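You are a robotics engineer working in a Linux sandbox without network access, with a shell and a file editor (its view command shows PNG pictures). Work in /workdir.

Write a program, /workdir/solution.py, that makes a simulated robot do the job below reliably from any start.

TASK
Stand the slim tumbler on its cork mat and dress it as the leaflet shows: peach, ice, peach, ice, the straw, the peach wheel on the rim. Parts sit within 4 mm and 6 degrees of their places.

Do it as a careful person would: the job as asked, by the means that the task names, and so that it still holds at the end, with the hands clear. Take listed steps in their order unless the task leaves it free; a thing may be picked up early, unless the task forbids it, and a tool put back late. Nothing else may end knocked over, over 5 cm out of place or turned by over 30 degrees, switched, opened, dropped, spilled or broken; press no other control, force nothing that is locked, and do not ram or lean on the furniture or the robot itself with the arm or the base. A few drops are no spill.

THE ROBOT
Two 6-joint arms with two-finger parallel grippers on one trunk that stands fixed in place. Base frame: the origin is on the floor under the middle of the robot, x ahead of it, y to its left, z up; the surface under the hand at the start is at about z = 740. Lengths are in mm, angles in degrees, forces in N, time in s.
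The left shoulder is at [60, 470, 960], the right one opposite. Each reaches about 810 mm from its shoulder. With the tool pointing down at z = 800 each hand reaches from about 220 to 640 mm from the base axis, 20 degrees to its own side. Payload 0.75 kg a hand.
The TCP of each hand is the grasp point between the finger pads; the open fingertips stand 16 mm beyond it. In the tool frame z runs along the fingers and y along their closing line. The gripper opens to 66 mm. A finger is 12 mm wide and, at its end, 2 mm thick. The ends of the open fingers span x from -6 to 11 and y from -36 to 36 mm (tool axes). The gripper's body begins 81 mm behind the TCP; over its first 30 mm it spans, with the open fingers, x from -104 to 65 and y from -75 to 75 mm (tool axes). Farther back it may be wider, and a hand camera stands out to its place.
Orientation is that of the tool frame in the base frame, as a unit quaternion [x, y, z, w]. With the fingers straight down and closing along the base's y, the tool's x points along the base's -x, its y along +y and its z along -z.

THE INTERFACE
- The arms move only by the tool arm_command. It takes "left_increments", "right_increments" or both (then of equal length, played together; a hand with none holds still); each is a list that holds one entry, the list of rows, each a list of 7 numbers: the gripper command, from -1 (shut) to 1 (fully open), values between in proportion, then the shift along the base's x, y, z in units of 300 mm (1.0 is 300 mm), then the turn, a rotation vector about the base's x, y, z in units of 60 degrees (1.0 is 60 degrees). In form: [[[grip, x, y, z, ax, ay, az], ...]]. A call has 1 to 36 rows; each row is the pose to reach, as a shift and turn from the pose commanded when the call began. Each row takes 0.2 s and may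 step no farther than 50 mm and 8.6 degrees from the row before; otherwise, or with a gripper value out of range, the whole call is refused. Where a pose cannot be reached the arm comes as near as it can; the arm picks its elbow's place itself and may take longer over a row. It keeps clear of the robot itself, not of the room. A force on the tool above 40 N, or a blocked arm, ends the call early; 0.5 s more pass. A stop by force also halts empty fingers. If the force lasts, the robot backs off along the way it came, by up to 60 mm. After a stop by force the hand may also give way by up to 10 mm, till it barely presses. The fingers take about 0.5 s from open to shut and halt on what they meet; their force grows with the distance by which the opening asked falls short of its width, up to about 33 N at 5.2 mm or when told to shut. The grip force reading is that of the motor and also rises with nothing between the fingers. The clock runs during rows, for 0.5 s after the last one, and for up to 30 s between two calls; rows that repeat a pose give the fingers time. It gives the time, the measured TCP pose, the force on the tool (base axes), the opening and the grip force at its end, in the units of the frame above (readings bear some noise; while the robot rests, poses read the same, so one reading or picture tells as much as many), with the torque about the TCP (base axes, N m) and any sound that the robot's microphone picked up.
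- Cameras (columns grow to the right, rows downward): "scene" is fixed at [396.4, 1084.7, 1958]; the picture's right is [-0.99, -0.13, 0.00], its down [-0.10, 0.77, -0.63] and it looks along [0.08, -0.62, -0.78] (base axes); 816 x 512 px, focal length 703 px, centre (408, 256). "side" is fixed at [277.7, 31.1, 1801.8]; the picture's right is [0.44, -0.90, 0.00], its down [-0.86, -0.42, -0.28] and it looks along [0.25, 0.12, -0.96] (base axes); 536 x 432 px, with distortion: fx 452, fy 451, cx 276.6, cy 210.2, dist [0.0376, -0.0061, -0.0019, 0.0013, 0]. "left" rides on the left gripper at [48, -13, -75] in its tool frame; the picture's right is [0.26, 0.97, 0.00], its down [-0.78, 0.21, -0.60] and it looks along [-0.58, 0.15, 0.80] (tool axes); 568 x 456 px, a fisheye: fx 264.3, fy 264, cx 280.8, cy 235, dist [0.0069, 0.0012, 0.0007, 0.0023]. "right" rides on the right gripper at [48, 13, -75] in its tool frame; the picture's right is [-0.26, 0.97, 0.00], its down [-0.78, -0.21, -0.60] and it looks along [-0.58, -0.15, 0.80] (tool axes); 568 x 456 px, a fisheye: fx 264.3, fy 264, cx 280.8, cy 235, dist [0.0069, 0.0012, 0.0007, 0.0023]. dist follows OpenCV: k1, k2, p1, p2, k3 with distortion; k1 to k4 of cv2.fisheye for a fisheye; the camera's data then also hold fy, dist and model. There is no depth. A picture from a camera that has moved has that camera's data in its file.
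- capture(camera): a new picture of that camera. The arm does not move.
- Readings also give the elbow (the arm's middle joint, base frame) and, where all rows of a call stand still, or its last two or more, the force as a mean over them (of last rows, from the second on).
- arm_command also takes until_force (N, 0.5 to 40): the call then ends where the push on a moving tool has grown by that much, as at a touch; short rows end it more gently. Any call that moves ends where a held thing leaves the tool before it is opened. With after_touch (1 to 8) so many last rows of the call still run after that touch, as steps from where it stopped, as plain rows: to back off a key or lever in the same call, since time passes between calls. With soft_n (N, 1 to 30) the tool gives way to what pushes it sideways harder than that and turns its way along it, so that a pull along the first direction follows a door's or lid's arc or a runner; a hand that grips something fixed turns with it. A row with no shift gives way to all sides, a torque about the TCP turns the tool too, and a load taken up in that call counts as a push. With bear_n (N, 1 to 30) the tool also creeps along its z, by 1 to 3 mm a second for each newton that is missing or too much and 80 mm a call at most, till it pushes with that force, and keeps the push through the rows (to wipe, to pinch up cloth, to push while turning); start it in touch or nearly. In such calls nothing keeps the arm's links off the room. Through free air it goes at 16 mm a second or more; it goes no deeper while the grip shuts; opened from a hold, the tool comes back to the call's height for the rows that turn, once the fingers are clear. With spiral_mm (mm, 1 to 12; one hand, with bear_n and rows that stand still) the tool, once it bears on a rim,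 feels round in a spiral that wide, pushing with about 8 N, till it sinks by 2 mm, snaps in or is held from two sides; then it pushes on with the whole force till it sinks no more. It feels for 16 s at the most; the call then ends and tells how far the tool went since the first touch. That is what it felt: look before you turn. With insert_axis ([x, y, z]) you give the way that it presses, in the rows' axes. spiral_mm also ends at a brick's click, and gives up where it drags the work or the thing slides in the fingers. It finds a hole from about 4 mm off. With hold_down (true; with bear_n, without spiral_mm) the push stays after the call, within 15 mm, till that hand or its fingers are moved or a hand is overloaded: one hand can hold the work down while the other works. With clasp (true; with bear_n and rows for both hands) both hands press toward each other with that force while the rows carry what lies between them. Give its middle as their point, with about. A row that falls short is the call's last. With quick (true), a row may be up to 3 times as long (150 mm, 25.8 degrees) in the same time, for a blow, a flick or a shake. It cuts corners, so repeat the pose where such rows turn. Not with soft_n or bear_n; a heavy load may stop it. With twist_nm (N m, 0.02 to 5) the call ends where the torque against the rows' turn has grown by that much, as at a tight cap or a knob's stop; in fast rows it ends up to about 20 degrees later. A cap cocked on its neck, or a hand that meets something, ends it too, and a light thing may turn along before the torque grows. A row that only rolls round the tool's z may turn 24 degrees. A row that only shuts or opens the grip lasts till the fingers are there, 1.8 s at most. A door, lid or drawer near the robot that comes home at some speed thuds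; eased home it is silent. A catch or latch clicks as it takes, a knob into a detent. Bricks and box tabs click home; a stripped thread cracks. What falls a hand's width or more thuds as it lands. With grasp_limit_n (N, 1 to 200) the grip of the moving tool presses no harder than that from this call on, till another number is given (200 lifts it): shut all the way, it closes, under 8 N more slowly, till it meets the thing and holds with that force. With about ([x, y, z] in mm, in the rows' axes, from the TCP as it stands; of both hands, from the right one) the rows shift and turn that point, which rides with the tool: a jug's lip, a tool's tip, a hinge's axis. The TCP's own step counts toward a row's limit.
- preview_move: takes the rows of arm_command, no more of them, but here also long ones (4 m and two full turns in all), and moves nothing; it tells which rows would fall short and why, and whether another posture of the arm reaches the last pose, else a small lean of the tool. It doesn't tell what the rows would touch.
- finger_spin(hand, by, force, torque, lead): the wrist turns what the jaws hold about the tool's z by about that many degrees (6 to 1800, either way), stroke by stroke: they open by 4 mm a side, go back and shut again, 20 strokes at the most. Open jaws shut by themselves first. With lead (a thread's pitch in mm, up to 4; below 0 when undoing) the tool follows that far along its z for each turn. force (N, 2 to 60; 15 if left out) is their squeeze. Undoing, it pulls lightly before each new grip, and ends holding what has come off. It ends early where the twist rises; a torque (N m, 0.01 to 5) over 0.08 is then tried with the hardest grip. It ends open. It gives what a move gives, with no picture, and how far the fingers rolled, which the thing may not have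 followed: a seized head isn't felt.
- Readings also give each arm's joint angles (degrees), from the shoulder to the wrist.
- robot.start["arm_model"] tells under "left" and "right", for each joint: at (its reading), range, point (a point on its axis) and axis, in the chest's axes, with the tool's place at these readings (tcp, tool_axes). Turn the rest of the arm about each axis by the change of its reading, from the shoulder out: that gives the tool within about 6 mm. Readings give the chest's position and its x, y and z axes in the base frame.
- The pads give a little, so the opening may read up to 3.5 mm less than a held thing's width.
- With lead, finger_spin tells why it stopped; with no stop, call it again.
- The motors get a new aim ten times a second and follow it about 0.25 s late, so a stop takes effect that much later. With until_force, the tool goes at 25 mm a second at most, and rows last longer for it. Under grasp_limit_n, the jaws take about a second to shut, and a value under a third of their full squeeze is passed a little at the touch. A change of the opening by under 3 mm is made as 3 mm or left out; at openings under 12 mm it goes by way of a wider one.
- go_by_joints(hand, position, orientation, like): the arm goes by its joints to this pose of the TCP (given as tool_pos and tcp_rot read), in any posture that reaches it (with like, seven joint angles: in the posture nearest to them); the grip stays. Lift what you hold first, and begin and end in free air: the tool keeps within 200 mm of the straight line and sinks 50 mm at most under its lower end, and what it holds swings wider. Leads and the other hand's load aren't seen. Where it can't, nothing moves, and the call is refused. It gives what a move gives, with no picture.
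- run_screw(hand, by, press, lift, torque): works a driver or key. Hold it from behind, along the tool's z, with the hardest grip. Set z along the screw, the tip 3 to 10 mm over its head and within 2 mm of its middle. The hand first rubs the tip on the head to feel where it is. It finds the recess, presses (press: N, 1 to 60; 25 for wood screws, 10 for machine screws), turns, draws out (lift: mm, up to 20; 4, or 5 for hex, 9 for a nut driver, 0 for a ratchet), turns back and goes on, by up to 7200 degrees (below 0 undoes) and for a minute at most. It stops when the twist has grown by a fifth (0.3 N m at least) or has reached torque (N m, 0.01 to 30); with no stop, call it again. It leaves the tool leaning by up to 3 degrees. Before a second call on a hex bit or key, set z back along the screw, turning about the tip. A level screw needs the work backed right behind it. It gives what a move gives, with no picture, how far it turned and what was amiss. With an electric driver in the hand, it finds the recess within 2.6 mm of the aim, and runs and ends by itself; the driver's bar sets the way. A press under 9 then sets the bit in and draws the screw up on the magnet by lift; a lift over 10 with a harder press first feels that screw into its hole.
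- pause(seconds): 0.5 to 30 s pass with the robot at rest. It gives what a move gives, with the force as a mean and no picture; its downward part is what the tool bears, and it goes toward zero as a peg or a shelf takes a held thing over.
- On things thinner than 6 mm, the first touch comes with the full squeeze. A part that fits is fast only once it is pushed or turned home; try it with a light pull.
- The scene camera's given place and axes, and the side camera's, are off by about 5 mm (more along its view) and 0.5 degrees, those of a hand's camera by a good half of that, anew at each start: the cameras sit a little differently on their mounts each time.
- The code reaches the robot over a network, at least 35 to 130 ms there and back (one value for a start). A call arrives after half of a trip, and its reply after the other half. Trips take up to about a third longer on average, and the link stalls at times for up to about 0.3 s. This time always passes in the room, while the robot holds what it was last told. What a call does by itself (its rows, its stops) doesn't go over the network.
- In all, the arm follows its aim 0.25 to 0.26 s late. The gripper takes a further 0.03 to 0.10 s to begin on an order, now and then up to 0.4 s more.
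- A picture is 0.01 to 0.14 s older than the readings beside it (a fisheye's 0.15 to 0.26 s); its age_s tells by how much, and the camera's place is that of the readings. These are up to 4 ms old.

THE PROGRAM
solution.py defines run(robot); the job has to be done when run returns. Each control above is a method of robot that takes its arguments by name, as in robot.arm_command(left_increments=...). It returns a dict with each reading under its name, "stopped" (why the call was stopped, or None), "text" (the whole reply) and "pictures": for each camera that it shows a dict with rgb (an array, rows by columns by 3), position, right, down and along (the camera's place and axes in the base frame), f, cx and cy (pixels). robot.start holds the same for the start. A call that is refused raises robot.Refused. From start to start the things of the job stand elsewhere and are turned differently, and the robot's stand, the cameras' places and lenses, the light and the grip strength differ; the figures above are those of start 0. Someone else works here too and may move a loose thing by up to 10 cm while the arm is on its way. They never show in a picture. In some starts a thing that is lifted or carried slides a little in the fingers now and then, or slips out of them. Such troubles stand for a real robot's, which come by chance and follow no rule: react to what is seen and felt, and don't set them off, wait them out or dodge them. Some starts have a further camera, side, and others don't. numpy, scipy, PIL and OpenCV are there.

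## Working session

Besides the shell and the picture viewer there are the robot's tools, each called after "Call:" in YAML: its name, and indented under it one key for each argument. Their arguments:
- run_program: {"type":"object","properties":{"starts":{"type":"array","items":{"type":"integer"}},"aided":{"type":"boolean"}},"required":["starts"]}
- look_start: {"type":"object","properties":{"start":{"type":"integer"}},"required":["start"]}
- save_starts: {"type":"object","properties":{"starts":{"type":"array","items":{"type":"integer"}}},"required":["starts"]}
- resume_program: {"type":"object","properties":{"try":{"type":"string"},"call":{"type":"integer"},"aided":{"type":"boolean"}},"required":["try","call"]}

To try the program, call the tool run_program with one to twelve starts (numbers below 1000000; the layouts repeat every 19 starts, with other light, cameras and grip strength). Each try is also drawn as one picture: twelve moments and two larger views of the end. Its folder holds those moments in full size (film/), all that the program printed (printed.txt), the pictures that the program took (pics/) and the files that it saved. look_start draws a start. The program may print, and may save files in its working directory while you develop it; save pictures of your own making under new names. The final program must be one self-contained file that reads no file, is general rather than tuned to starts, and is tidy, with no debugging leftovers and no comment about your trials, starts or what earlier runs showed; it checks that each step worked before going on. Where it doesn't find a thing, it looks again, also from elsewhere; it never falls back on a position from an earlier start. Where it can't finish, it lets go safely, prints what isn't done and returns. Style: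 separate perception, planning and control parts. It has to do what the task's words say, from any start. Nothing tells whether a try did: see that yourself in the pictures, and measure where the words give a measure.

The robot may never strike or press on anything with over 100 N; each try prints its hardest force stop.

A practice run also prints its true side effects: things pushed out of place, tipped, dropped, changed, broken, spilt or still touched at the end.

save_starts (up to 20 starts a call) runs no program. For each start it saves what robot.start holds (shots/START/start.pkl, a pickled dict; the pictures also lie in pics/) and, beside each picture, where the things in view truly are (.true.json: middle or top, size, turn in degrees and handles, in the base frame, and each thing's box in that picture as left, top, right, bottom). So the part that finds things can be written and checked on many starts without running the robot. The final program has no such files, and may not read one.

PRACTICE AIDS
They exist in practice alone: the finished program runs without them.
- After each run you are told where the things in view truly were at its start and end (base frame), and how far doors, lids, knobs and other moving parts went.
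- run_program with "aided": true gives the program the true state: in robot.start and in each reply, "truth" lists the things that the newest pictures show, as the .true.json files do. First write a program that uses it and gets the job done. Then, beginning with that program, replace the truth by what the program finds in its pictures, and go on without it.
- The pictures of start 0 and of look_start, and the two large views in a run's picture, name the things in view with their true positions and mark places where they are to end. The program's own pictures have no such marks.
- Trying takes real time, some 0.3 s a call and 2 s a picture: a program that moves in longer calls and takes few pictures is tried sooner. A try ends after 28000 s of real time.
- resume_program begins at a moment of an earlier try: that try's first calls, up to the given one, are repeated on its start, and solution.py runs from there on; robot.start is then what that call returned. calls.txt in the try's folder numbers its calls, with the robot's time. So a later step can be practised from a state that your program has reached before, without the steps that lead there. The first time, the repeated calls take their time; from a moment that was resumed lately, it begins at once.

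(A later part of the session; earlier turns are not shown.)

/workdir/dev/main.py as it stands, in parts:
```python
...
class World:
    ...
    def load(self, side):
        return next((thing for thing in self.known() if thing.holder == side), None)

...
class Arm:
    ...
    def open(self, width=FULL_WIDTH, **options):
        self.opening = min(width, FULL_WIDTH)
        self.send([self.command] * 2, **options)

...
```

```bash
cd /workdir && wc -l src/*.py && cat src/p6_job.py
```

```text
  166 src/p1_geometry.py
  646 src/p2_perception.py
  128 src/p3_eyes.py
  202 src/p4_planning.py
  131 src/p5_control.py
  615 src/p6_job.py
 1888 total
# ======================================================================================
# The job: finding, taking and carrying
# ======================================================================================

@dataclass
class Grip:
    """How a thing is taken."""
    opening: float          # of the fingers on their way in
    width: float            # of the thing between them
    depth: float            # how far the thing stands out over the pads
    force: float = None     # to shut the fingers with; none for a pinch


class Worker:
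    """The skills that the steps share."""
    HOMES = {PEACH: "board", WHEEL: "board", ICE: "pan", STRAW: "stand"}
    CLOSE_VIEWS = [(140, 25, 0), (110, 30, 30), (110, 30, -30)]     # height, lean, swing
    LOOKOUTS = {"left": [(540, 310), (450, 90), (560, 520), (620, 130), (400, 300), (400, 520)],
                "right": [(520, -110), (420, -200), (420, 0)]}
    PARKING = {"left": (400, 480), "right": (400, -340)}

    def __init__(self, robot):
        self.robot = robot
        self.world = World(robot.start)
        self.eyes = Eyes(robot, self.world)
        self.arms = {side: Arm(robot, self.world, side) for side in SIDES}
        self.left, self.right = self.arms["left"], self.arms["right"]
        self.things, self.where, self.place = self.world.things, self.world.where, self.world.place
        self.fixed_cameras = [camera for camera in self.world.cameras if camera not in SIDES]
        self.done, self.doubts, self.attempt = set(), {}, 0

    def park(self, arm):
        point = np.array([*self.PARKING[arm.side], 1010.0])
        goal = hand_at(point, arm.plan.outward(point), 15)
        if length(twist_between(arm.tool, goal)) > 30:
            arm.travel(goal)

    def survey(self):
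        """Takes stock with the fixed cameras and from over the middle of the table."""
        large = [self.things[name] for name in ("glass", "mat", "board", "pan", "stand")]
        for camera in self.fixed_cameras:
            self.eyes.look(camera, self.world.develop(camera, self.robot.start["pictures"][camera]))
            for thing in large:
                if thing.pose is None:
                    self.eyes.spot(thing)
        self.park(self.right)
        self.view(self.left, np.array([*self.LOOKOUTS["left"][0], TABLE]), 290)

    def view(self, arm, point, height, lean=15.0, swing=0.0):
        """Looks at a place with a hand's camera, and drops from the world what is plainly not there."""
        arm.travel(arm.plan.view(point * [1, 1, 0] + TABLE * UP, height, lean, swing))
        for thing, seen in self.eyes.look(arm.side).items():
            if seen is False and thing.holder is None and thing.fit.visible > 0.8 and thing not in self.done:
                print("gone", thing.name, round(thing.fit.support, 2))  # dbg
                self.world.lose(thing)

    def find(self, thing):
        """Searches from one viewpoint after another till the thing's place is known."""
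        if thing.pose is None and not any(self.search(thing)):
            raise Trouble(f"the {thing.name} is not to be found")

    def search(self, thing):
        arm = self.right if thing.kind in (STAND, STRAW) else self.left
        small, last = thing.kind in self.HOMES, None if thing.last_pose is None else thing.last_pose[:3, 3]
        if small:
            home = self.things[self.HOMES[thing.kind]]
            for height, lean, swing in self.CLOSE_VIEWS:
                self.find(home)
                self.view(arm, self.place(home), height + 110 * (thing.kind is STRAW), lean, swing)
                if home.pose is not None:
                    self.spot_contents(home)
                yield thing.pose is not None
        elif last is not None:
            yield self.eyes.spot(thing, around(last, 130))
        if last is not None:
            self.view(arm, last, 200 if small else 290)
            yield self.eyes.spot(thing, around(last, 160))
        for point in self.LOOKOUTS[arm.side]:
            for camera in () if small else self.fixed_cameras:
                self.eyes.look(camera)
                yield self.eyes.spot(thing)
            self.view(arm, np.array([*point, TABLE]), 200 if small else 290)
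            yield self.eyes.spot(thing)

    def spot_contents(self, home):
        for name in ("wheel", "peach 1", "peach 2", "ice 1", "ice 2", "straw"):
            thing, point = self.things[name], self.place(home)
            if self.HOMES[thing.kind] == home.name and thing.pose is None and thing not in self.done:
                if thing.kind is STRAW:
                    self.eyes.spot_at(thing, pose(point + (STRAW.height - STAND.height) * UP), [3, 3, 0.3, 2, 2, 0])
                else:
                    self.eyes.spot(thing, around(point, 1.4 * home.kind.radius), self.world.ground(point))

    def miss(self, thing):
        if thing.holder is None:
            self.world.lose(thing)
        raise Trouble(f"the {thing.name} is not where it was")

    def verify(self, thing, seen):
        """Fails if a thing was missing in a picture, unless it has been found at this place since such a doubt."""
        if seen[thing] is False and length(self.place(thing) - self.doubts.get(thing, 0)) > 8:
            self.doubts[thing] = self.place(thing)
            self.miss(thing)

    def confirm(self, arm, thing):
        self.verify(thing, self.eyes.look(arm.side))

    def take(self, arm, thing, choose, grip):
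        """Comes in to the hand's pose that choose gives, and shuts the fingers.

        The hand comes down from above, but to the straw along the fingers, which keeps it in sight.
        """
        def backed(distance):
            T = self.where(thing) @ grasp
            return shifted(T, distance * (-T[:3, 2] if thing.kind is STRAW else UP))

        grasp = inverse(self.where(thing)) @ choose()
        arm.opening = FULL_WIDTH
        arm.travel(arm.plan.within_reach(backed(grip.depth + 70)))
        self.world.loosen(thing.span, [1.5, 1.5, 0, 0, 0, 0])
        self.confirm(arm, thing)
        if not grip.force:
            arm.prime()
        arm.opening = grip.opening
        grasp = inverse(self.where(thing)) @ choose()
        for distance in (grip.depth + 35, grip.depth + 12, 0):
            arm.slide(backed(distance), 14.0)
            if distance < grip.depth + 20:
                arm.settle(backed(distance))
            self.confirm(arm, thing)
        arm.settle(backed(0), across=1.0, down=1.5, angle=1.0)
        held = inverse(arm.tool) @ self.where(thing)
        if grip.force:
            arm.shut(grip.force)
        else:
            arm.pinch(grip.width)
        print("took", thing.name, "off", (held @ grasp)[:3, 3], "width", arm.width)  # dbg
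        if not (-5 < arm.width - grip.width < 6 and arm.bears(0.4)):
            arm.open(grip.opening)
            arm.slide(backed(grip.depth + 12), 14.0)
            self.miss(thing)
        self.world.put(thing, centred(held, thing.kind), [0.8, 0.5, 0.8, 0.7, 1.0, 1.0], arm.side)
        arm.held_width = arm.width
        if thing.kind is STRAW:
            self.eyes.stripes = None
            self.check_load(arm)

    def check_load(self, arm, target=None):
        """Measures how the load lies in the fingers now, and where the thing is that it goes to."""
        thing = self.world.load(arm.side)
        lever = thing.pose[:3, 3] - PAD
        self.world.loosen(thing.span, [0.05 if thing.kind is STRAW else 0.4, 0.1, 0.6, 0.2, 0.7, 0.2], lever)
        seen = self.eyes.look(arm.side)
        if (arm.width < 0.6 * arm.held_width
                or thing.kind in (WHEEL, STRAW) and not (self.eyes.shows_load(thing) and arm.bears(0.25))):
            self.world.lose(thing)
            raise Trouble(f"the {thing.name} has slipped out of the fingers")
        if seen[thing] is False and thing.kind is not ICE:
            self.world.loosen(thing.span, [5, 0.5, 8, 2, 8, 2], lever)
            seen[thing] = self.world.measure(self.eyes.picture, thing)
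            print("slid?", thing.name, seen[thing])  # dbg
        self.verify(target, seen)

    def set_down(self, arm):
        """Lowers the load onto a free place of the table and lets go."""
        thing = self.world.load(arm.side)
        height = TABLE + 1 - thing.kind.bulk[:, 2].min()
        points = np.array(list(itertools.product(range(400, 640, 40), range(-200, 640, 40), [height])))
        options = [(length(point - self.place(thing)) / 20, holding(thing.pose, pose(point), arm.plan.outward(point)))
                   for point in points]
        goal = arm.plan.choose(options, FULL_WIDTH)
        arm.travel(shifted(goal, 20 * UP), level=True)
        arm.reach(goal, 6.0)
        arm.open()
        self.world.lose(thing)
        arm.rise(60)

    def recover(self):
        """Finds out what the hands still hold."""
        for arm in self.arms.values():
            with suppress(Trouble):
                if self.world.load(arm.side) is not None:
                    self.check_load(arm)
            if self.world.load(arm.side) is None and arm.opening < 15:
                arm.open(arm.width + 10)

    def withdraw(self):
        """Empties the hands and takes them clear."""
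        for arm in self.arms.values():
            with suppress(Trouble):
                if self.world.load(arm.side) is not None:
                    self.set_down(arm)
                arm.open()
                self.park(arm)


# ======================================================================================
# The job: its steps
# ======================================================================================

class Job(Worker):
    TRIES = 8
    PIECES = ("peach 1", "ice 1", "peach 2", "ice 2")
    PIECE_GRIPS = {PEACH: Grip(40, PEACH_SIDE, 11, force=3), ICE: Grip(48, ICE_SIDE, 18, force=12)}
    GLASS_GRIP = Grip(FULL_WIDTH, 2 * GLASS_RADIUS, 28, force=25)
    STRAW_GRIP = Grip(40, 2 * STRAW_RADIUS, 12)
    WHEEL_GRIP = Grip(30, WHEEL_THICKNESS, 13)

    def __init__(self, robot):
        super().__init__(robot)
        self.glass, self.mat, self.straw, self.wheel = (self.things[n] for n in ("glass", "mat", "straw", "wheel"))
        self.filled, self.obstacles, self.leeway = 0.0, [], 7.0

    def seat(self):
        return self.place(self.mat) + (GLASS_HEIGHT - MAT_RECESS) * UP

    def stand_glass(self):
        arm, glass, mat, seat = self.left, self.glass, self.mat, self.seat

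        def choose():
            point, heading = self.place(glass) - 28 * UP, arm.plan.outward(seat())
            options = [(abs(lean - 20) / 3 + abs(swing) / 10 + arm.plan.strain(hand_at(seat(), heading, lean)),
                        hand_at(point, arm.plan.outward(point) + swing, lean))
                       for lean in range(10, 50, 5) for swing in (-30, -15, 0, 15, 30)]
            return arm.plan.choose(options, FULL_WIDTH, [glass])

        def over_seat(height):
            heading = arm.plan.outward(seat())      # the held glass hangs with its foot a little toward the robot
            return holding(glass.pose, pose(seat() + height * UP + 1.5 * direction(heading)), heading)

        self.find(mat)
        if glass.holder is None:
            self.find(glass)
            self.take(arm, glass, choose, self.GLASS_GRIP)
            arm.rise(26, 10.0)
        self.check_load(arm)
        riders = [thing for thing in (self.straw, self.wheel) if self.left_at_glass(thing)]
        for thing in riders:
            self.world.loosen(thing.span, [4, 4, 1, 1, 1, 3])
        arm.travel(over_seat(22), level=True, step=14.0, gap=10.0, ignore=riders)
        for height in (14, 9, 9):
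            self.check_load(arm, mat)
            self.world.measure_foot(self.eyes.picture)
            arm.reach(over_seat(height), 8.0)
        arm.reach(over_seat(3.5), 3.0)
        arm.slide(over_seat(-1.5), 3.0)
        foot = placed(self.where(glass), -GLASS_HEIGHT * UP)
        arm.open()
        self.world.put(glass, pose([*foot[:2], seat()[2]]), [2, 2, 1, 0.15, 0.15, 0])
        self.world.loosen(mat.span, [1.5, 1.5, 0, 0, 0, 0])
        for height in (0, 60):
            arm.rise(height, 14.0)
            self.confirm(arm, glass)
            self.world.measure_foot(self.eyes.picture)
        print("glass offset", self.place(glass) - seat())  # dbg
        if self.glass_offset() > 1.8 + 0.3 * self.attempt:
            raise Trouble("the glass is not in the middle of its mat")

    def find_glass(self):
        """Finds the glass, and stands it back in the middle of its mat if it has moved."""
        self.find(self.glass)
        allowed = 4.5 if self.left_at_glass(self.straw) else 3.2 + 0.15 * self.attempt
        if not any(map(self.world.load, SIDES)) and self.glass_offset() > allowed:
            self.view(self.left, self.place(self.mat), 290)
            if self.glass_offset() > allowed:
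                self.stand_glass()
        elif self.glass.holder is not None:
            self.stand_glass()

    def glass_offset(self):
        self.find(self.mat)
        return length((self.place(self.glass) - self.seat())[:2])

    def left_at_glass(self, thing):
        """Whether the thing was let go of, or last seen, at the glass."""
        T = thing.last_pose if thing.pose is None else thing.pose
        return thing.holder is None and T is not None and length(T[:2, 3] - self.place(self.glass)[:2]) < 70

    def look_into_glass(self, aside=0.0):
        if self.world.load("left") is None:
            self.left.opening = FULL_WIDTH
        self.left.travel(self.left.plan.view_down(self.place(self.glass) + 120 * UP + aside))
        self.confirm(self.left, self.glass)

    def has_landed(self, piece):
        """Looks for the piece in the glass, and notes how it lies. Its fall may have shifted the glass."""
        self.world.loosen(self.glass.span, [1, 1, 0, 0, 0, 0])
        self.look_into_glass()
        T = self.eyes.spot_in_glass(piece, GLASS_DEPTH - self.filled - 15)
        if T is not None:
            self.filled += 30.5
            self.obstacles.append((placed(T, piece.kind.shape), 1.5 if piece.kind is ICE else 0.0))
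            self.done.add(piece)
        return T is not None

    def add_piece(self, piece):
        arm, glass, grip = self.left, self.glass, self.PIECE_GRIPS[piece.kind]
        raised = grip.width / 2 - grip.depth    # the pads over the piece's middle

        def choose():
            T, over = self.where(piece), self.place(glass) + 50 * UP
            costs = {lean: abs(lean - 18) / 3 + min(arm.plan.strain(hand_at(over, arm.plan.outward(over), lean)), 30)
                     for lean in range(0, 55, 6)}
            options = [(cost + abs(askew) / 2 + abs(bank),
                        hand_at(T[:3, 3] + raised * UP, bearing(T[:3, 0]) + quarter + askew, lean, bank))
                       for (lean, cost), quarter, askew, bank
                       in itertools.product(costs.items(), (0, 90, 180, 270), (0, -12, 12), (0, -9, 9))]
            return arm.plan.choose(options, grip.opening, [piece])

        def over_glass(height):
            return holding(piece.pose, pose(self.place(glass) + height * UP), arm.plan.outward(self.place(glass)))

        self.find_glass()
        if piece.pose is None and self.left_at_glass(piece) and self.has_landed(piece):
            return
        if piece.holder is None:
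            self.find(piece)
            self.take(arm, piece, choose, grip)
            arm.rise(45)
        self.check_load(arm)
        arm.travel(over_glass(52))
        for height in (26, 26, 10, 2.5 - raised):
            self.check_load(arm, glass)
            arm.reach(over_glass(height))
        arm.open(grip.width + 9)
        self.world.lose(piece)
        arm.rise(35, 12.0)
        if not self.has_landed(piece):
            raise Trouble(f"the {piece.name} has not landed in the glass")

    def fetch_straw(self):
        arm, straw = self.right, self.straw

        def choose():
            T = self.where(straw)
            heading = arm.plan.outward(T[:3, 3]) - bearing(T[:3, 0])
            options = [(abs(swing - 30) / 10 + abs(lean - 70) / 5, T @ hand_at(0 * UP, heading + swing, lean))
                       for swing in range(-45, 61, 15) for lean in (60, 70)]
            return arm.plan.choose(options, 40, [straw], rise=110)

        self.park(self.left)
        self.find(straw)
        self.take(arm, straw, choose, self.STRAW_GRIP)
        for _ in range(3):
            arm.slide(shifted(arm.tool, 24 * self.where(straw)[:3, 2]), 8.0)
            self.check_load(arm)

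    def hand_over(self):
        giver, taker, straw = self.right, self.left, self.straw
        meeting = pose((420, 0, 930), turn(25 * direction(190)))
        giver.travel(holding(straw.pose, meeting, 90))
        self.check_load(giver)
        self.world.loosen(straw.span, [6, 6, 6, 1, 1, 1])      # the two arms may disagree

        def choose():
            T = self.where(straw)
            facing = heading_of(inverse(T) @ giver.tool) + 180
            return T @ hand_at((STRAW_LENGTH / 2 - self.STRAW_GRIP.depth) * UP, facing, 29)

        self.take(taker, straw, choose, self.STRAW_GRIP)
        giver.open(30)
        giver.slide(giver.tool @ pose((0, 0, -50)), 14.0)
        giver.opening = FULL_WIDTH
        self.park(giver)

    def straw_depth(self):
        """How deep the straw's tip is in the glass; zero if it is outside."""
        tip = placed(self.where(self.straw), [STRAW_TIP])
        return (self.place(self.glass)[2] - tip[0, 2]) * self.world.inside("glass", tip)[0]

    def sink_straw(self, side):
        """Slides the straw down along the wall till it stops."""
        arm, straw, glass = self.left, self.straw, self.glass
        out = direction(side)

        def upright(depth):
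            centre = self.place(glass) + 18 * out + (STRAW_LENGTH / 2 - depth) * UP
            return holding(straw.pose, pose(centre), arm.plan.outward(centre))

        self.check_load(arm)
        arm.travel(upright(-25))
        for depth in (-8, -8, 8):
            self.check_load(arm, glass)
            arm.reach(upright(depth), 7.0)
        entry = shifted(upright(0), 2.5 * out - self.place(glass))
        room = placed(entry, PAD)[2] - 14
        start, slid = straw.pose, 0.0
        for depth in [*np.arange(9, min(GLASS_DEPTH + 4, room), 11.5), min(GLASS_DEPTH + 4, room)]:
            goal = shifted(entry, self.place(glass) - depth * UP)
            goal = swung(goal, placed(goal, PAD), (1.8 + depth / 60) * np.cross(out, UP))
            arm.slide(goal, 6.0, rest=1)
            arm.settle(goal, across=1.5, down=5.0, angle=1.0, tries=2)
            self.check_load(arm)
            before, slid = slid, placed(inverse(start), PAD)[2] - placed(inverse(straw.pose), PAD)[2]
            print("  straw", depth, round(self.straw_depth(), 1), "slid", round(slid, 1), round(straw.fit.support, 2))  # dbg
            if slid - before > 3 or slid > 7:
                break
        if self.straw_depth() < GLASS_DEPTH - 20:
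            self.obstacles.append((ring(4, 0) + GLASS_BORE * out, 0.0))
            arm.rise(depth + 20, 10.0)
            raise Trouble("a piece is in the straw's way")

    def stand_straw(self, side):
        """Stands the held straw upright at the wall on this side, and lets go.

        It can swivel between the pads. So they close along the wall, and lean its tip against it
        to straighten it, before they take it in to its place.
        """
        arm, straw, glass = self.left, self.straw, self.glass
        out = direction(side)

        def upright(heading, play, height):
            tip = self.place(glass) + (GLASS_BORE - STRAW_RADIUS - play) * out + (height - GLASS_DEPTH) * UP
            goal = holding(centred(straw.pose, STRAW), pose(tip - STRAW_TIP), heading)
            pads, swivel = placed(goal, PAD), goal[:3, 1]
            goal = swung(goal, pads, 1.5 * np.sign(np.cross(out, UP) @ swivel) * swivel)
            return shifted(goal, max(self.place(glass)[2] + 10 - pads[2], 0) * UP)

        options = [(max(abs(wrapped(heading - side, 180)) - 25, 0) / 5 + abs(swing) / 30,
                    upright(heading, 2, 3), heading)
                   for swing in range(-60, 61, 10) for heading in [heading_of(arm.tool) + swing]]
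        lifted, heading = arm.plan.choose(options, 14, [glass], rise=35)
        print("stand", round(side), round(wrapped(heading - side, 180)), round(wrapped(heading - heading_of(arm.tool))))  # dbg
        arm.slide(lifted, 6.0)
        self.check_load(arm, glass)
        goal = upright(heading, 0.5, 4)
        for shift in (0, -2 * out, -2 * out - 6 * UP):
            arm.slide(shifted(goal, shift), 3.0)
            arm.settle(shifted(goal, shift), across=0.5, down=1.5, angle=0.5, tries=4)
        self.check_load(arm)
        self.release_straw()

    def release_straw(self):
        arm, straw = self.left, self.straw
        arm.open(14)
        self.world.lose(straw)
        arm.rise(35, 8.0)
        arm.open()

    def straw_in_glass(self):
        """Looks for the straw in the glass from over the far side. A second look from aside shows all its lean."""
        straw = self.straw
        self.world.lose(straw)
        far = bearing(self.place(self.glass) - straw.last_pose[:3, 3])
        self.look_into_glass(20 * direction(far))
        if self.eyes.spot_straw_in_glass(straw):
            self.look_into_glass(20 * direction(far + 100))
            print("lean", round(angle_between(straw.pose[:3, 2], UP), 1), round(straw.fit.support, 2))  # dbg
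        return straw.pose is not None

    def straw_lean(self):
        if not self.straw_in_glass():
            raise Trouble("the straw does not show in the glass")
        return angle_between(self.straw.pose[:3, 2], UP)

    def right_straw(self):
        """Stands the straw up again till it stays so. The tip is moved in turns toward where it fell."""
        arm, straw = self.left, self.straw

        def choose():
            T = self.where(straw)
            heading, top = arm.plan.outward(T[:3, 3]) - bearing(T[:3, 0]), STRAW_LENGTH / 2 - self.STRAW_GRIP.depth
            options = [(abs(swing) / 10, T @ hand_at(top * UP, heading + swing, 29)) for swing in (0, -20, 20)]
            return arm.plan.choose(options, 40, [straw], rise=30)

        for allowed, height in zip((2.2, 2.2, 2.2, 2.5, 3.5, 4.5, 4.5, 4.5), itertools.cycle((30, 60, 0, 90))):
            if self.straw_lean() < allowed:
                arm.wait(20)
                if self.straw_lean() < allowed:
                    return
            side = bearing(placed(straw.pose, STRAW_TIP + height * UP) - self.place(self.glass))
            with suppress(Trouble):
                self.take(arm, straw, choose, self.STRAW_GRIP)
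                self.stand_straw(side)
            if arm.opening < 15:
                self.release_straw()

    def add_straw(self):
        straw = self.straw
        self.find_glass()
        if not (self.left_at_glass(straw) and self.straw_in_glass()):
            if straw.holder is None:
                self.fetch_straw()
            if straw.holder == "right":
                self.hand_over()
            side = straw_gap(self.obstacles, self.left.plan.outward(self.place(self.glass)))
            if self.straw_depth() < GLASS_DEPTH - 20:
                self.sink_straw(side)
            self.stand_straw(side)
        self.right_straw()
        self.done.add(straw)

    def wheel_is_seated(self):
        T = self.where(self.wheel)
        offset = T[:3, 3] - self.place(self.glass)
        error = length([length(offset[:2]) - RIM_RADIUS, offset[2] - WHEEL_RADIUS + WHEEL_SLIT])
        askew = angle_between(np.cross(offset, UP), T[:3, 1])
        if error < 20: print("wheel seat", round(length(offset[:2]), 1), round(offset[2], 1), round(wrapped(bearing(T[:3, 0]) - bearing(offset), 180), 1), round(min(askew, 180 - askew), 1))  # dbg
        return error < 3.5 and min(askew, 180 - askew) < 5.5

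    def offside(self, point):
        """How far round the rim a point is from the side opposite the straw."""
        middle = self.place(self.glass)
        return abs(wrapped(bearing(point - middle) - bearing(middle - self.place(self.straw))))

    def wheel_is_placed(self):
        """Finds the wheel, and tells whether it sits on the rim as nearly opposite the straw as was in reach."""
        wheel = self.wheel
        if self.straw.pose is None:
            self.straw_lean()
        if wheel.pose is None and self.left_at_glass(wheel):
            self.look_into_glass()
            self.eyes.spot_at(wheel, wheel.last_pose, [4, 4, 4, 3, 3, 6])
        self.find(wheel)
        print("offside", round(self.offside(self.place(wheel)), 1), self.leeway)  # dbg
        return wheel.holder is None and self.wheel_is_seated() and self.offside(self.place(wheel)) < self.leeway

    def add_wheel(self):
        arm, wheel, glass = self.left, self.wheel, self.glass

        def on_rim(side, height):
            return self.place(glass) + RIM_RADIUS * direction(side) + (WHEEL_RADIUS - WHEEL_SLIT + height) * UP

        def places(held):
            opposite = bearing(self.place(glass) - self.place(self.straw))
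            return [(1.5 * abs(side - opposite), holding(held, pose(on_rim(side, 0)), side + flip), side, side + flip)
                    for side, flip in itertools.product(opposite + np.arange(-45, 46, 3), (0, 180))]

        def choose():
            T, options = self.where(wheel), []
            for lean in range(0, 50, 5):
                cost, _ = arm.plan.cheapest(places(inverse(hand_at(12 * UP, 0, lean))), 22, [glass, wheel], rise=45)
                options += [(abs(lean - 22) / 3 + min(cost, 99), T @ hand_at(12 * UP, flip, lean)) for flip in (0, 180)]
            return arm.plan.choose(options, 30, [wheel], rise=40)

        def over_rim(height):
            return holding(wheel.pose, pose(on_rim(side, height)), heading)

        self.find_glass()
        if self.wheel_is_placed():
            return
        if wheel.holder is None:
            self.take(arm, wheel, choose, self.WHEEL_GRIP)
            arm.rise(40, 8.0)
        self.check_load(arm)
        _, side, heading = arm.plan.choose(places(wheel.pose), 22, [glass], rise=45)
        self.leeway = self.offside(on_rim(side, 0)) + 7
        print("wheel side", round(wrapped(side - arm.plan.outward(self.place(glass)))), round(self.leeway - 7), "lean", round(angle_between(-over_rim(0)[:3, 2], UP)))  # dbg
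        arm.travel(over_rim(45))
        for height in (28, 25, 24):
            self.check_load(arm, glass)
            arm.reach(over_rim(height), 5.0)
        for height in (15, 8, 3):
            arm.reach(over_rim(height), 3.0)
            self.world.loosen_along(wheel, 3 * UP)
            self.check_load(arm)
            print("  wheel", height, round(self.place(wheel)[2] - on_rim(side, 0)[2], 1), wheel.pose[:3, 3], round(wheel.fit.visible, 2), round(wheel.fit.support, 2))  # dbg
            if self.place(wheel)[2] > on_rim(side, min(height + 6, WHEEL_SLIT - 2))[2]:
                arm.rise(25, 8.0)
                raise Trouble("the wheel's slit has not taken the rim")
        arm.reach(over_rim(0), 3.0)
        seated = self.where(wheel)
        arm.open(arm.width + 10)
        self.world.put(wheel, seated, [1.5, 1.5, 1.5, 0.7, 0.7, 2])
        arm.rise(35, 8.0)
        arm.open()
        self.confirm(arm, wheel)
        self.look_into_glass()
        self.confirm(arm, wheel)
        if not self.wheel_is_seated():
            raise Trouble("the wheel does not sit right on the rim")

    def inspect(self):
        """Puts right what has come out of place since its step was done, and tells what stays so."""
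        for _ in range(3):
            self.find_glass()
            if self.wheel.holder is None and self.straw_lean() > 4.5:
                self.right_straw()
            if self.wheel_is_placed():
                break
            self.add_wheel()
        if angle_between(self.where(self.straw)[:3, 2], UP) > 6:
            print("Not done: the straw does not stand upright.")
        print("glass offset", self.place(self.glass) - self.seat())  # dbg
        if self.glass_offset() > 4:
            print("Not done: the glass is not in the middle of its mat.")

    def complete(self, step):
        self.doubts.clear()
        for self.attempt in range(self.TRIES):
            try:
                step()
                return True
            except Trouble as trouble:
                print(f"Trying again, as {trouble}.")
                self.recover()
        return False

    def steps(self):
        pieces = [(name, partial(self.add_piece, self.things[name])) for name in self.PIECES]
        return [("the survey", self.survey), ("the glass on its mat", self.stand_glass), *pieces,
                ("the straw", self.add_straw), ("the wheel", self.add_wheel), ("the last look", self.inspect)]

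    def run(self):
        steps = self.steps()
        for index, (title, step) in enumerate(steps):
            if not self.complete(step):
                print("Not done:", ", ".join(title for title, _ in steps[index:]))
                break
        self.withdraw()
        self.eyes.look("scene")  # dbg


def run(robot):
    Job(robot).run()
```

```bash
cd /workdir && cat src/p4_planning.py && cat src/p5_control.py
```

```text
# ======================================================================================
# Planning
# ======================================================================================

FULL_WIDTH = 66.0


def hand_at(point, heading, lean, bank=0.0):
    """The pose with the pads at the point and the fingers leaning along the heading. Unbanked, they close level."""
    ahead, c, s = direction(heading), np.cos(np.radians(lean)), np.sin(np.radians(lean))
    x, z = -c * ahead - s * UP, s * ahead - c * UP
    R = turn(bank * ahead) @ np.array([x, np.cross(z, x), z]).T
    return pose(point - R @ PAD, R)


def holding(held, T, heading=None):
    """The hand's pose that brings its load to pose T. A round load is turned to give the hand this heading."""
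    if heading is not None:
        T = T @ pose(rotation=turn((heading - heading_of(inverse(held))) * UP))
    return T @ inverse(held)


def centred(held, kind):
    """A thing's pose in the tool frame once the pads have closed on it."""
    if kind is STRAW:
        held = pose(PAD, turn_onto(held[:3, 2], held[:3, 2] * [1, 0, 1])) @ shifted(held, -PAD)
    if kind.period:
        face = max(np.vstack([held[:3, :3].T, -held[:3, :3].T]), key=lambda normal: normal[1])
        held = pose(held[:3, 3], turn_onto(face, [0, 1, 0]) @ held[:3, :3])
    return shifted(held, [0, -held[1, 3], 0])


def heading_of(T):
    return bearing(T[:3, 1]) - 90


def straw_gap(obstacles, outward):
    """The side of the glass on which the straw has most room. Obstacles are (points, how far they give way)."""
    sides = np.arange(0, 360, 4.0)
    hulls = [(cv2.convexHull(points[:, :2].astype(np.float32)), give) for points, give in obstacles]
    rooms = np.array([[give - STRAW_RADIUS - cv2.pointPolygonTest(hull, spot[:2], True) for hull, give in hulls]
                      for spot in ring(GLASS_BORE - STRAW_RADIUS, 0, len(sides))])
    risks = sum(np.roll(np.exp(-rooms / 1.5).sum(1), k) for k in range(-2, 3))
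    askew = abs(wrapped(sides - outward, 180))      # across the arm, the wheel's place opposite is hard to reach
    risks = risks * np.interp(askew, (55, 70, 80), (1, 2, 8)) + 0.25 * (askew > 45)
    print("gap", sides[np.argmin(risks)], rooms[np.argmin(risks)])  # dbg
    return float(sides[np.argmin(risks)])


@lru_cache(maxsize=64)
def hand_boxes(width):
    """Boxes round the gripper in the tool frame, as pairs of corners."""
    boxes = [((-108, -25, -150), (-30, 25, -80)), ((-42, -75, -140), (42, 75, -80)),
             ((35, -28, -110), (66, 28, -62)), ((-38, -38, -240), (38, 38, -140))]
    cuts = np.array([[z, *xs, ys[1]] for z, xs, ys in FINGER_CUTS[::-1]])
    levels = (16.4, 12, 8, 3, -3, -9, -15, -22, -30, -40, -52, -82)
    for z1, z0 in zip(levels, levels[1:]):
        x0, x1, thick = (np.interp(z0, cuts[:, 0], column) for column in cuts.T[1:])
        boxes += [((x0, width / 2, z0), (x1, width / 2 + thick, z1)),
                  ((x0, -width / 2 - thick, z0), (x1, -width / 2, z1))]
    return np.array(boxes, float)


def box_points(boxes, spacing):
    return np.vstack([np.stack(np.meshgrid(*(np.linspace(a, b, 2 + int((b - a) / spacing)) for a, b in zip(*box))),
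                               -1).reshape(-1, 3) for box in boxes])


def distance_to_boxes(points, boxes):
    outside = np.maximum(boxes[:, 0] - points[:, None], points[:, None] - boxes[:, 1])
    return float(np.sqrt((np.maximum(outside, 0) ** 2).sum(-1).min()))


class Planner:
    """Picks poses and routes for one arm."""
    LONGEST_REACH = 594.0   # from shoulder to wrist

    def __init__(self, world, side):
        self.world, self.side = world, side
        self.model = world.arms[side]
        self.kinematics = self.model.kinematics

    def outward(self, point):
        return bearing(point - self.kinematics.shoulder)

    def wrist(self, T):
        """The wrist's place as seen from the shoulder."""
        return placed(T, [0, 0, -200]) - self.kinematics.shoulder

    def within_reach(self, T):
        """The pose, drawn in toward the shoulder as far as is needed."""
        wrist = self.wrist(T)
        excess = length(wrist[:2]) - np.sqrt((self.LONGEST_REACH - 3) ** 2 - wrist[2] ** 2)
        return shifted(T, -max(excess, 0) * direction(bearing(wrist)))

    def view(self, point, height, lean=15.0, swing=0.0):
        """A pose from which the hand's camera sees a point well."""
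        heading = self.outward(point) + swing
        ahead = (height + 70) * np.tan(np.radians(lean + 8)) - 65
        return self.within_reach(hand_at(point + height * UP - ahead * direction(heading), heading, lean))

    def view_down(self, point):
        """A pose with the hand's camera at or over the point, from where it sees what is right below."""
        mount = self.world.cameras[self.side].pose[:3, 3]
        spin = pose(rotation=turn(-90 * UP))
        options = [(lean / 5 + higher / 3, pose(point + higher * UP - T[:3, :3] @ mount, T[:3, :3]))
                   for lean, higher in itertools.product(range(15, 45, 5), (0, 15, 30))
                   for T in [hand_at(point, self.outward(point), lean) @ spin]]
        return self.choose(options, FULL_WIDTH, rise=0.0)

    def present(self):
        return self.kinematics.solve(self.world.tool(self.side), self.model.true_joints())

    def posture(self, T):
        """The joints for a pose, with the elbow up and the wrist bent the usual way."""
        joints = self.kinematics.solve(T, [-bearing(self.wrist(T)), 30, 70, 0, 60, 0])
        if joints[4] < 0:
            joints[3:] = joints[3] + 180, -joints[4], joints[5] + 180
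        return wrapped(joints)

    def strain(self, T):
        """How awkward a pose is for the arm; infinite if it is out of reach."""
        reach = length(self.wrist(T))
        if reach > self.LONGEST_REACH:
            return np.inf
        joints, limits = self.posture(T), self.kinematics.limits
        miss = length(twist_between(self.kinematics.forward(joints)[0], T))
        if miss > 0.5 or joints[4] < 12 or (joints < limits[:, 0] + 8).any() or (joints > limits[:, 1] - 8).any():
            return np.inf
        return max(reach - 555, 0) / 4 + max(30 - joints[4], 0) / 2 + max(abs(joints[5]) - 60, 0) / 30

    def clearance(self, T, width, ignore=()):
        """The least gap that the hand and its load leave to the things and the table."""
        boxes, to_tool = hand_boxes(width), inverse(T)
        gaps = [placed(T, box_points(boxes, 1e3))[:, 2].min() - TABLE]
        loads = [placed(T @ thing.pose, thing.kind.bulk) for thing in self.world.known() if thing.holder == self.side]
        for thing in self.world.known():
            if thing not in ignore and thing.holder != self.side:
                at, bulk = self.world.where(thing), thing.kind.bulk
                gaps.append(distance_to_boxes(placed(to_tool @ at, bulk), boxes))
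                bounds = np.array([[bulk.min(0), bulk.max(0)]])
                gaps += [distance_to_boxes(placed(inverse(at), load), bounds) for load in loads]
        for other in self.world.arms.values():
            at = self.world.tool(other.side)
            if other is not self.model and length(at[:3, 3] - T[:3, 3]) < 350:
                gaps.append(distance_to_boxes(placed(to_tool @ at, box_points(hand_boxes(other.width), 25)), boxes))
        return min(gaps)

    def cheapest(self, options, width, ignore, rise):
        """The full cost and the best of (cost, pose, ...) options that the hand can come down to from above."""
        best, best_cost = None, np.inf
        for option in sorted(options, key=lambda option: option[0]):
            cost, T = option[:2]
            if cost >= best_cost:
                break
            cost += max(self.strain(T), self.strain(shifted(T, rise * UP)))
            if cost < best_cost:
                gap = min(self.clearance(shifted(T, dz * UP), width, ignore) for dz in (0, rise / 2, rise))
                cost += np.inf if gap < 2 else 2 * max(12 - gap, 0)
                if cost < best_cost:
                    best, best_cost = option, cost
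        return best_cost, best

    def choose(self, options, width, ignore=(), rise=60.0):
        """The best option, less its cost."""
        _, best = self.cheapest(options, width, ignore, rise)
        if best is None:
            raise Trouble("no pose is in reach and clear")
        return best[1:] if len(best) > 2 else best[1]

    def line(self, joints, goal, step=26.0):
        """Joint steps that take the tool straight to the goal."""
        start = self.kinematics.forward(joints)[0]
        way = twist_between(start, goal)
        count = int(np.ceil(max(length(way[:3]) / step, length(way[3:]) / min(5.5, step / 2), 1)))
        path = []
        for k in range(1, count + 1):
            joints = self.kinematics.solve(nudged(start, way * k / count), joints)
            path.append(joints)
        return path

    def sweep(self, joints, goal, step=26.0):
        """Even joint steps to the goal."""
        way = self.posture(goal) - joints
        speeds = np.array([self.kinematics.forward(joints + f * way)[1] @ way for f in np.linspace(0, 1, 7)])
        count = int(np.ceil(max(np.linalg.norm(speeds[:, :3], axis=1).max() / step,
                                np.linalg.norm(speeds[:, 3:], axis=1).max() / 5.5, abs(way).max() / 9, 1)))
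        return [joints + way * k / count for k in range(1, count + 1)]

    def route(self, goal, width, level=False, step=26.0, gap=14.0, ignore=()):
        """Up, across and down to the goal, as low as is clear. With level, a load stays upright."""
        joints, here = self.present(), self.world.tool(self.side)
        ends = min(self.clearance(here, width, ignore), self.clearance(goal, width, ignore))
        for height in max(here[2, 3], goal[2, 3]) + np.arange(0, 260, 15):
            first, second = (self.within_reach(shifted(T, (height - T[2, 3]) * UP)) for T in (here, goal))
            up = self.line(joints, first, step) if height > here[2, 3] + 1 else []
            across = (self.line if level else self.sweep)(up[-1] if up else joints, second, step)
            wanted = gap if height > max(here[2, 3], goal[2, 3]) else min(gap, max(ends - 1, 8))
            if all(self.clearance(self.kinematics.forward(q)[0], width, ignore) >= wanted for q in across):
                return up + across + (self.line(across[-1], goal, step) if height > goal[2, 3] + 1 else [])
        raise Trouble("no clear route")

# ======================================================================================
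# Control
# ======================================================================================

class Arm:
    """Drives one arm. Its joints stick, so each command leads the way that a joint is going."""
    PLAY = np.array([0.10, 0.84, 0.33, 0.0, 0.0, 0.0])      # the lead that a joint needs to move
    MOST_ROWS = 34

    def __init__(self, robot, world, side):
        self.robot, self.world, self.side = robot, world, side
        self.plan, self.model = Planner(world, side), world.arms[side]
        self.opening, self.held_width = FULL_WIDTH, 0.0
        self.forget_command()

    @property
    def tool(self):
        return self.world.tool(self.side)

    @property
    def width(self):
        return self.model.width

    def forget_command(self):
        self.command, self.lead = self.model.joints.copy(), np.zeros(6)

    def play(self, joints):
        T, _, points = self.model.kinematics.forward(joints)
        reach = length((placed(T, [0, 0, -100]) - points[1])[:2])
        return self.PLAY * [1, reach / 525, 1, 1, 1, 1]

    def send(self, commands, **options):
        """Plays joint commands as rows. Returns why the call was stopped, or None."""
        forward = self.model.kinematics.forward
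        start = forward(self.command)[0]
        steps = [twist_between(start, forward(q)[0]) / ([300] * 3 + [60] * 3) for q in commands]
        rows = [[float(self.opening / 33 - 1), *map(float, step)] for step in steps]
        try:
            reply = self.robot.arm_command(**{self.side + "_increments": [rows]}, **options)
        except self.robot.Refused as refusal:
            raise Trouble(f"a move was refused: {refusal}")
        self.world.read(reply)
        self.command = commands[-1]
        if reply["stopped"]:
            self.forget_command()
        return reply["stopped"]

    def follow(self, path, rest=2, **options):
        """Moves along a path of true joint angles, then rests for some rows."""
        joints, command, commands = self.plan.present(), self.command, []
        for following in path:
            step, play = following - joints, self.play(following)
            lead = np.clip(self.lead + step * play / 0.025, -play, play)
            command = command + step + lead - self.lead
            commands.append(command)
            joints, self.lead = following, lead
        commands += [command] * rest
        for first in range(0, len(commands), self.MOST_ROWS):
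            stopped = self.send(commands[first:first + self.MOST_ROWS], **options)
            if stopped:
                raise Trouble(f"the {self.side} arm was stopped: {stopped}")

    def slide(self, goal, step=26.0, **options):
        self.follow(self.plan.line(self.plan.present(), goal, step), **options)

    def rise(self, height, step=26.0):
        self.slide(self.plan.within_reach(shifted(self.tool, height * UP)), step)

    def travel(self, goal, **options):
        self.follow(self.plan.route(goal, self.width, **options))

    def settle(self, goal, across=0.6, down=1.2, angle=0.6, tries=7):
        """Corrects the pose till it is at the goal, asking a little less with each try."""
        for attempt in range(tries):
            error = twist_between(self.tool, goal) / (1 + 0.15 * attempt)
            if length(error[:2]) < across and abs(error[2]) < down and length(error[3:]) < angle:
                return
            self.slide(goal, 10.0, rest=1)

    def reach(self, goal, step=10.0):
        self.slide(goal, step)
        self.settle(goal)

    def wait(self, seconds):
        self.world.read(self.robot.pause(seconds=seconds))

    def open(self, width=FULL_WIDTH, **options):
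        self.opening = min(width, FULL_WIDTH)
        self.send([self.command] * 2, **options)

    def bears(self, force):
        """Whether the fingers press harder than this. Readings are taken till their noise leaves no doubt."""
        readings = [self.model.squeeze]
        while len(readings) < 8 and abs(np.mean(readings) - force) < 0.55 / np.sqrt(len(readings)):
            self.send([self.command])
            readings.append(self.model.squeeze)
        return np.mean(readings) > force

    def shut(self, force):
        """Shuts the fingers with this force at most."""
        self.opening = 0.0
        self.send([self.command] * 3, grasp_limit_n=force)
        for _ in range(6):
            before = self.width
            self.send([self.command] * 2)
            if abs(self.width - before) < 0.3:
                break

    def prime(self):
        """Readies the empty fingers for a pinch.

        Under 10 mm they move in steps of 2 mm. They land as far over an even width as twice the
        fraction of their opening, so they close on nothing till that is well short of the next one.
        """
        for _ in range(30):
            self.open(16, grasp_limit_n=200)
            print("prime", self.width)  # dbg
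            if 0.45 < self.width % 1 < 0.75:
                break
            self.open(8)

    def pinch(self, width):
        """Closes on a thin, soft thing that shutting would crush, by asking for hardly less than its width."""
        asked = width - 0.15
        for attempt in range(8):
            self.open(16)
            self.open(asked)
            print("pinch", round(asked, 2), self.width, self.model.squeeze)  # dbg
            if self.bears(max(0.9 - 0.1 * attempt, 0.5)) or self.width < 0.8 * width:
                break
            asked = np.clip(self.width + 0.2, 0.9 * width, asked)
```

```bash
cd /workdir && python - <<'E'
import json
e=json.load(open('dev/ends.json'))
e.update({"50":[[584,279],[583,280],[574,306],-70,[591,259]],"51":[[545,230],[545,229],[571,219],-21,[527,237]],"52":[[592,264],[591,263],[570,280],-38,[609,249]],"53":[[584,268],[583,266],[557,260],14,[605,274]],"54":[[563,256],[564,256],[538,265],-19,[585,249]],"55":[[592,258],[592,258],[564,259],179,[614,258]],"56":[[580,237],[579,236],[583,263],-101,[574,217]],"58":[[581,267],[580,265],[553,270],-12,[603,261]],"59":[[547,239],[548,238],[524,251],-26,[566,227]]})
json.dump(e,open('dev/ends.json','w'))
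E
python dev/endm.py 071; ls runs/071_start57; cat runs/071_start57/printed.txt
```

```text
50 glass 1.4 straw r 22.5 lean 1.7 [np.float64(1.7), np.float64(13.6), np.float64(2.2)] wheel r 27.5 yaw 0.9 opposite -2
51 glass 1.0 straw r 19.7 lean 2.2 [np.float64(2.2), np.float64(2.6), np.float64(2.2)] wheel r 27.9 yaw 0.0 opposite 3
52 glass 1.4 straw r 22.8 lean 2.3 [np.float64(2.3), np.float64(2.3), np.float64(1.9)] wheel r 27.0 yaw 1.0 opposite -1
53 glass 2.2 straw r 23.4 lean 0.3 [np.float64(0.3), np.float64(1.2), np.float64(0.3)] wheel r 26.7 yaw 1.0 opposite -7
54 glass 1.0 straw r 22.1 lean 1.0 [np.float64(0.7), np.float64(1.0), np.float64(1.2)] wheel r 27.5 yaw 0.1 opposite -1
55 glass 0.0 straw r 22.0 lean 0.6 [np.float64(0.7), np.float64(0.6), np.float64(0.9)] wheel r 28.0 yaw 1.0 opposite -2
56 glass 1.4 straw r 19.6 lean 0.7 [np.float64(1.0), np.float64(12.0), np.float64(0.6)] wheel r 27.3 yaw -2.6 opposite 6
58 glass 2.2 straw r 23.3 lean 2.1 [np.float64(1.8), np.float64(2.2), np.float64(2.1)] wheel r 27.5 yaw -1.5 opposite -1
59 glass 1.4 straw r 21.1 lean 1.2 [np.float64(1.2), np.float64(1.9), np.float64(1.0)] wheel r 27.3 yaw 2.4 opposite 3
calls.txt
film
film.png
pics
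printed.txt
solution.py
Trying again, as the left arm was stopped: stopped in row 24 (left hand): the held thing left the tool; the commanded pose is now the measured one.
Trying again, as no pose is in reach and clear.
Trying again, as no pose is in reach and clear.
Trying again, as no pose is in reach and clear.
Trying again, as no pose is in reach and clear.
Trying again, as no pose is in reach and clear.
Trying again, as no pose is in reach and clear.
Trying again, as no pose is in reach and clear.
Not done: ice 1, peach 2, ice 2, the straw, the wheel, the last look
```

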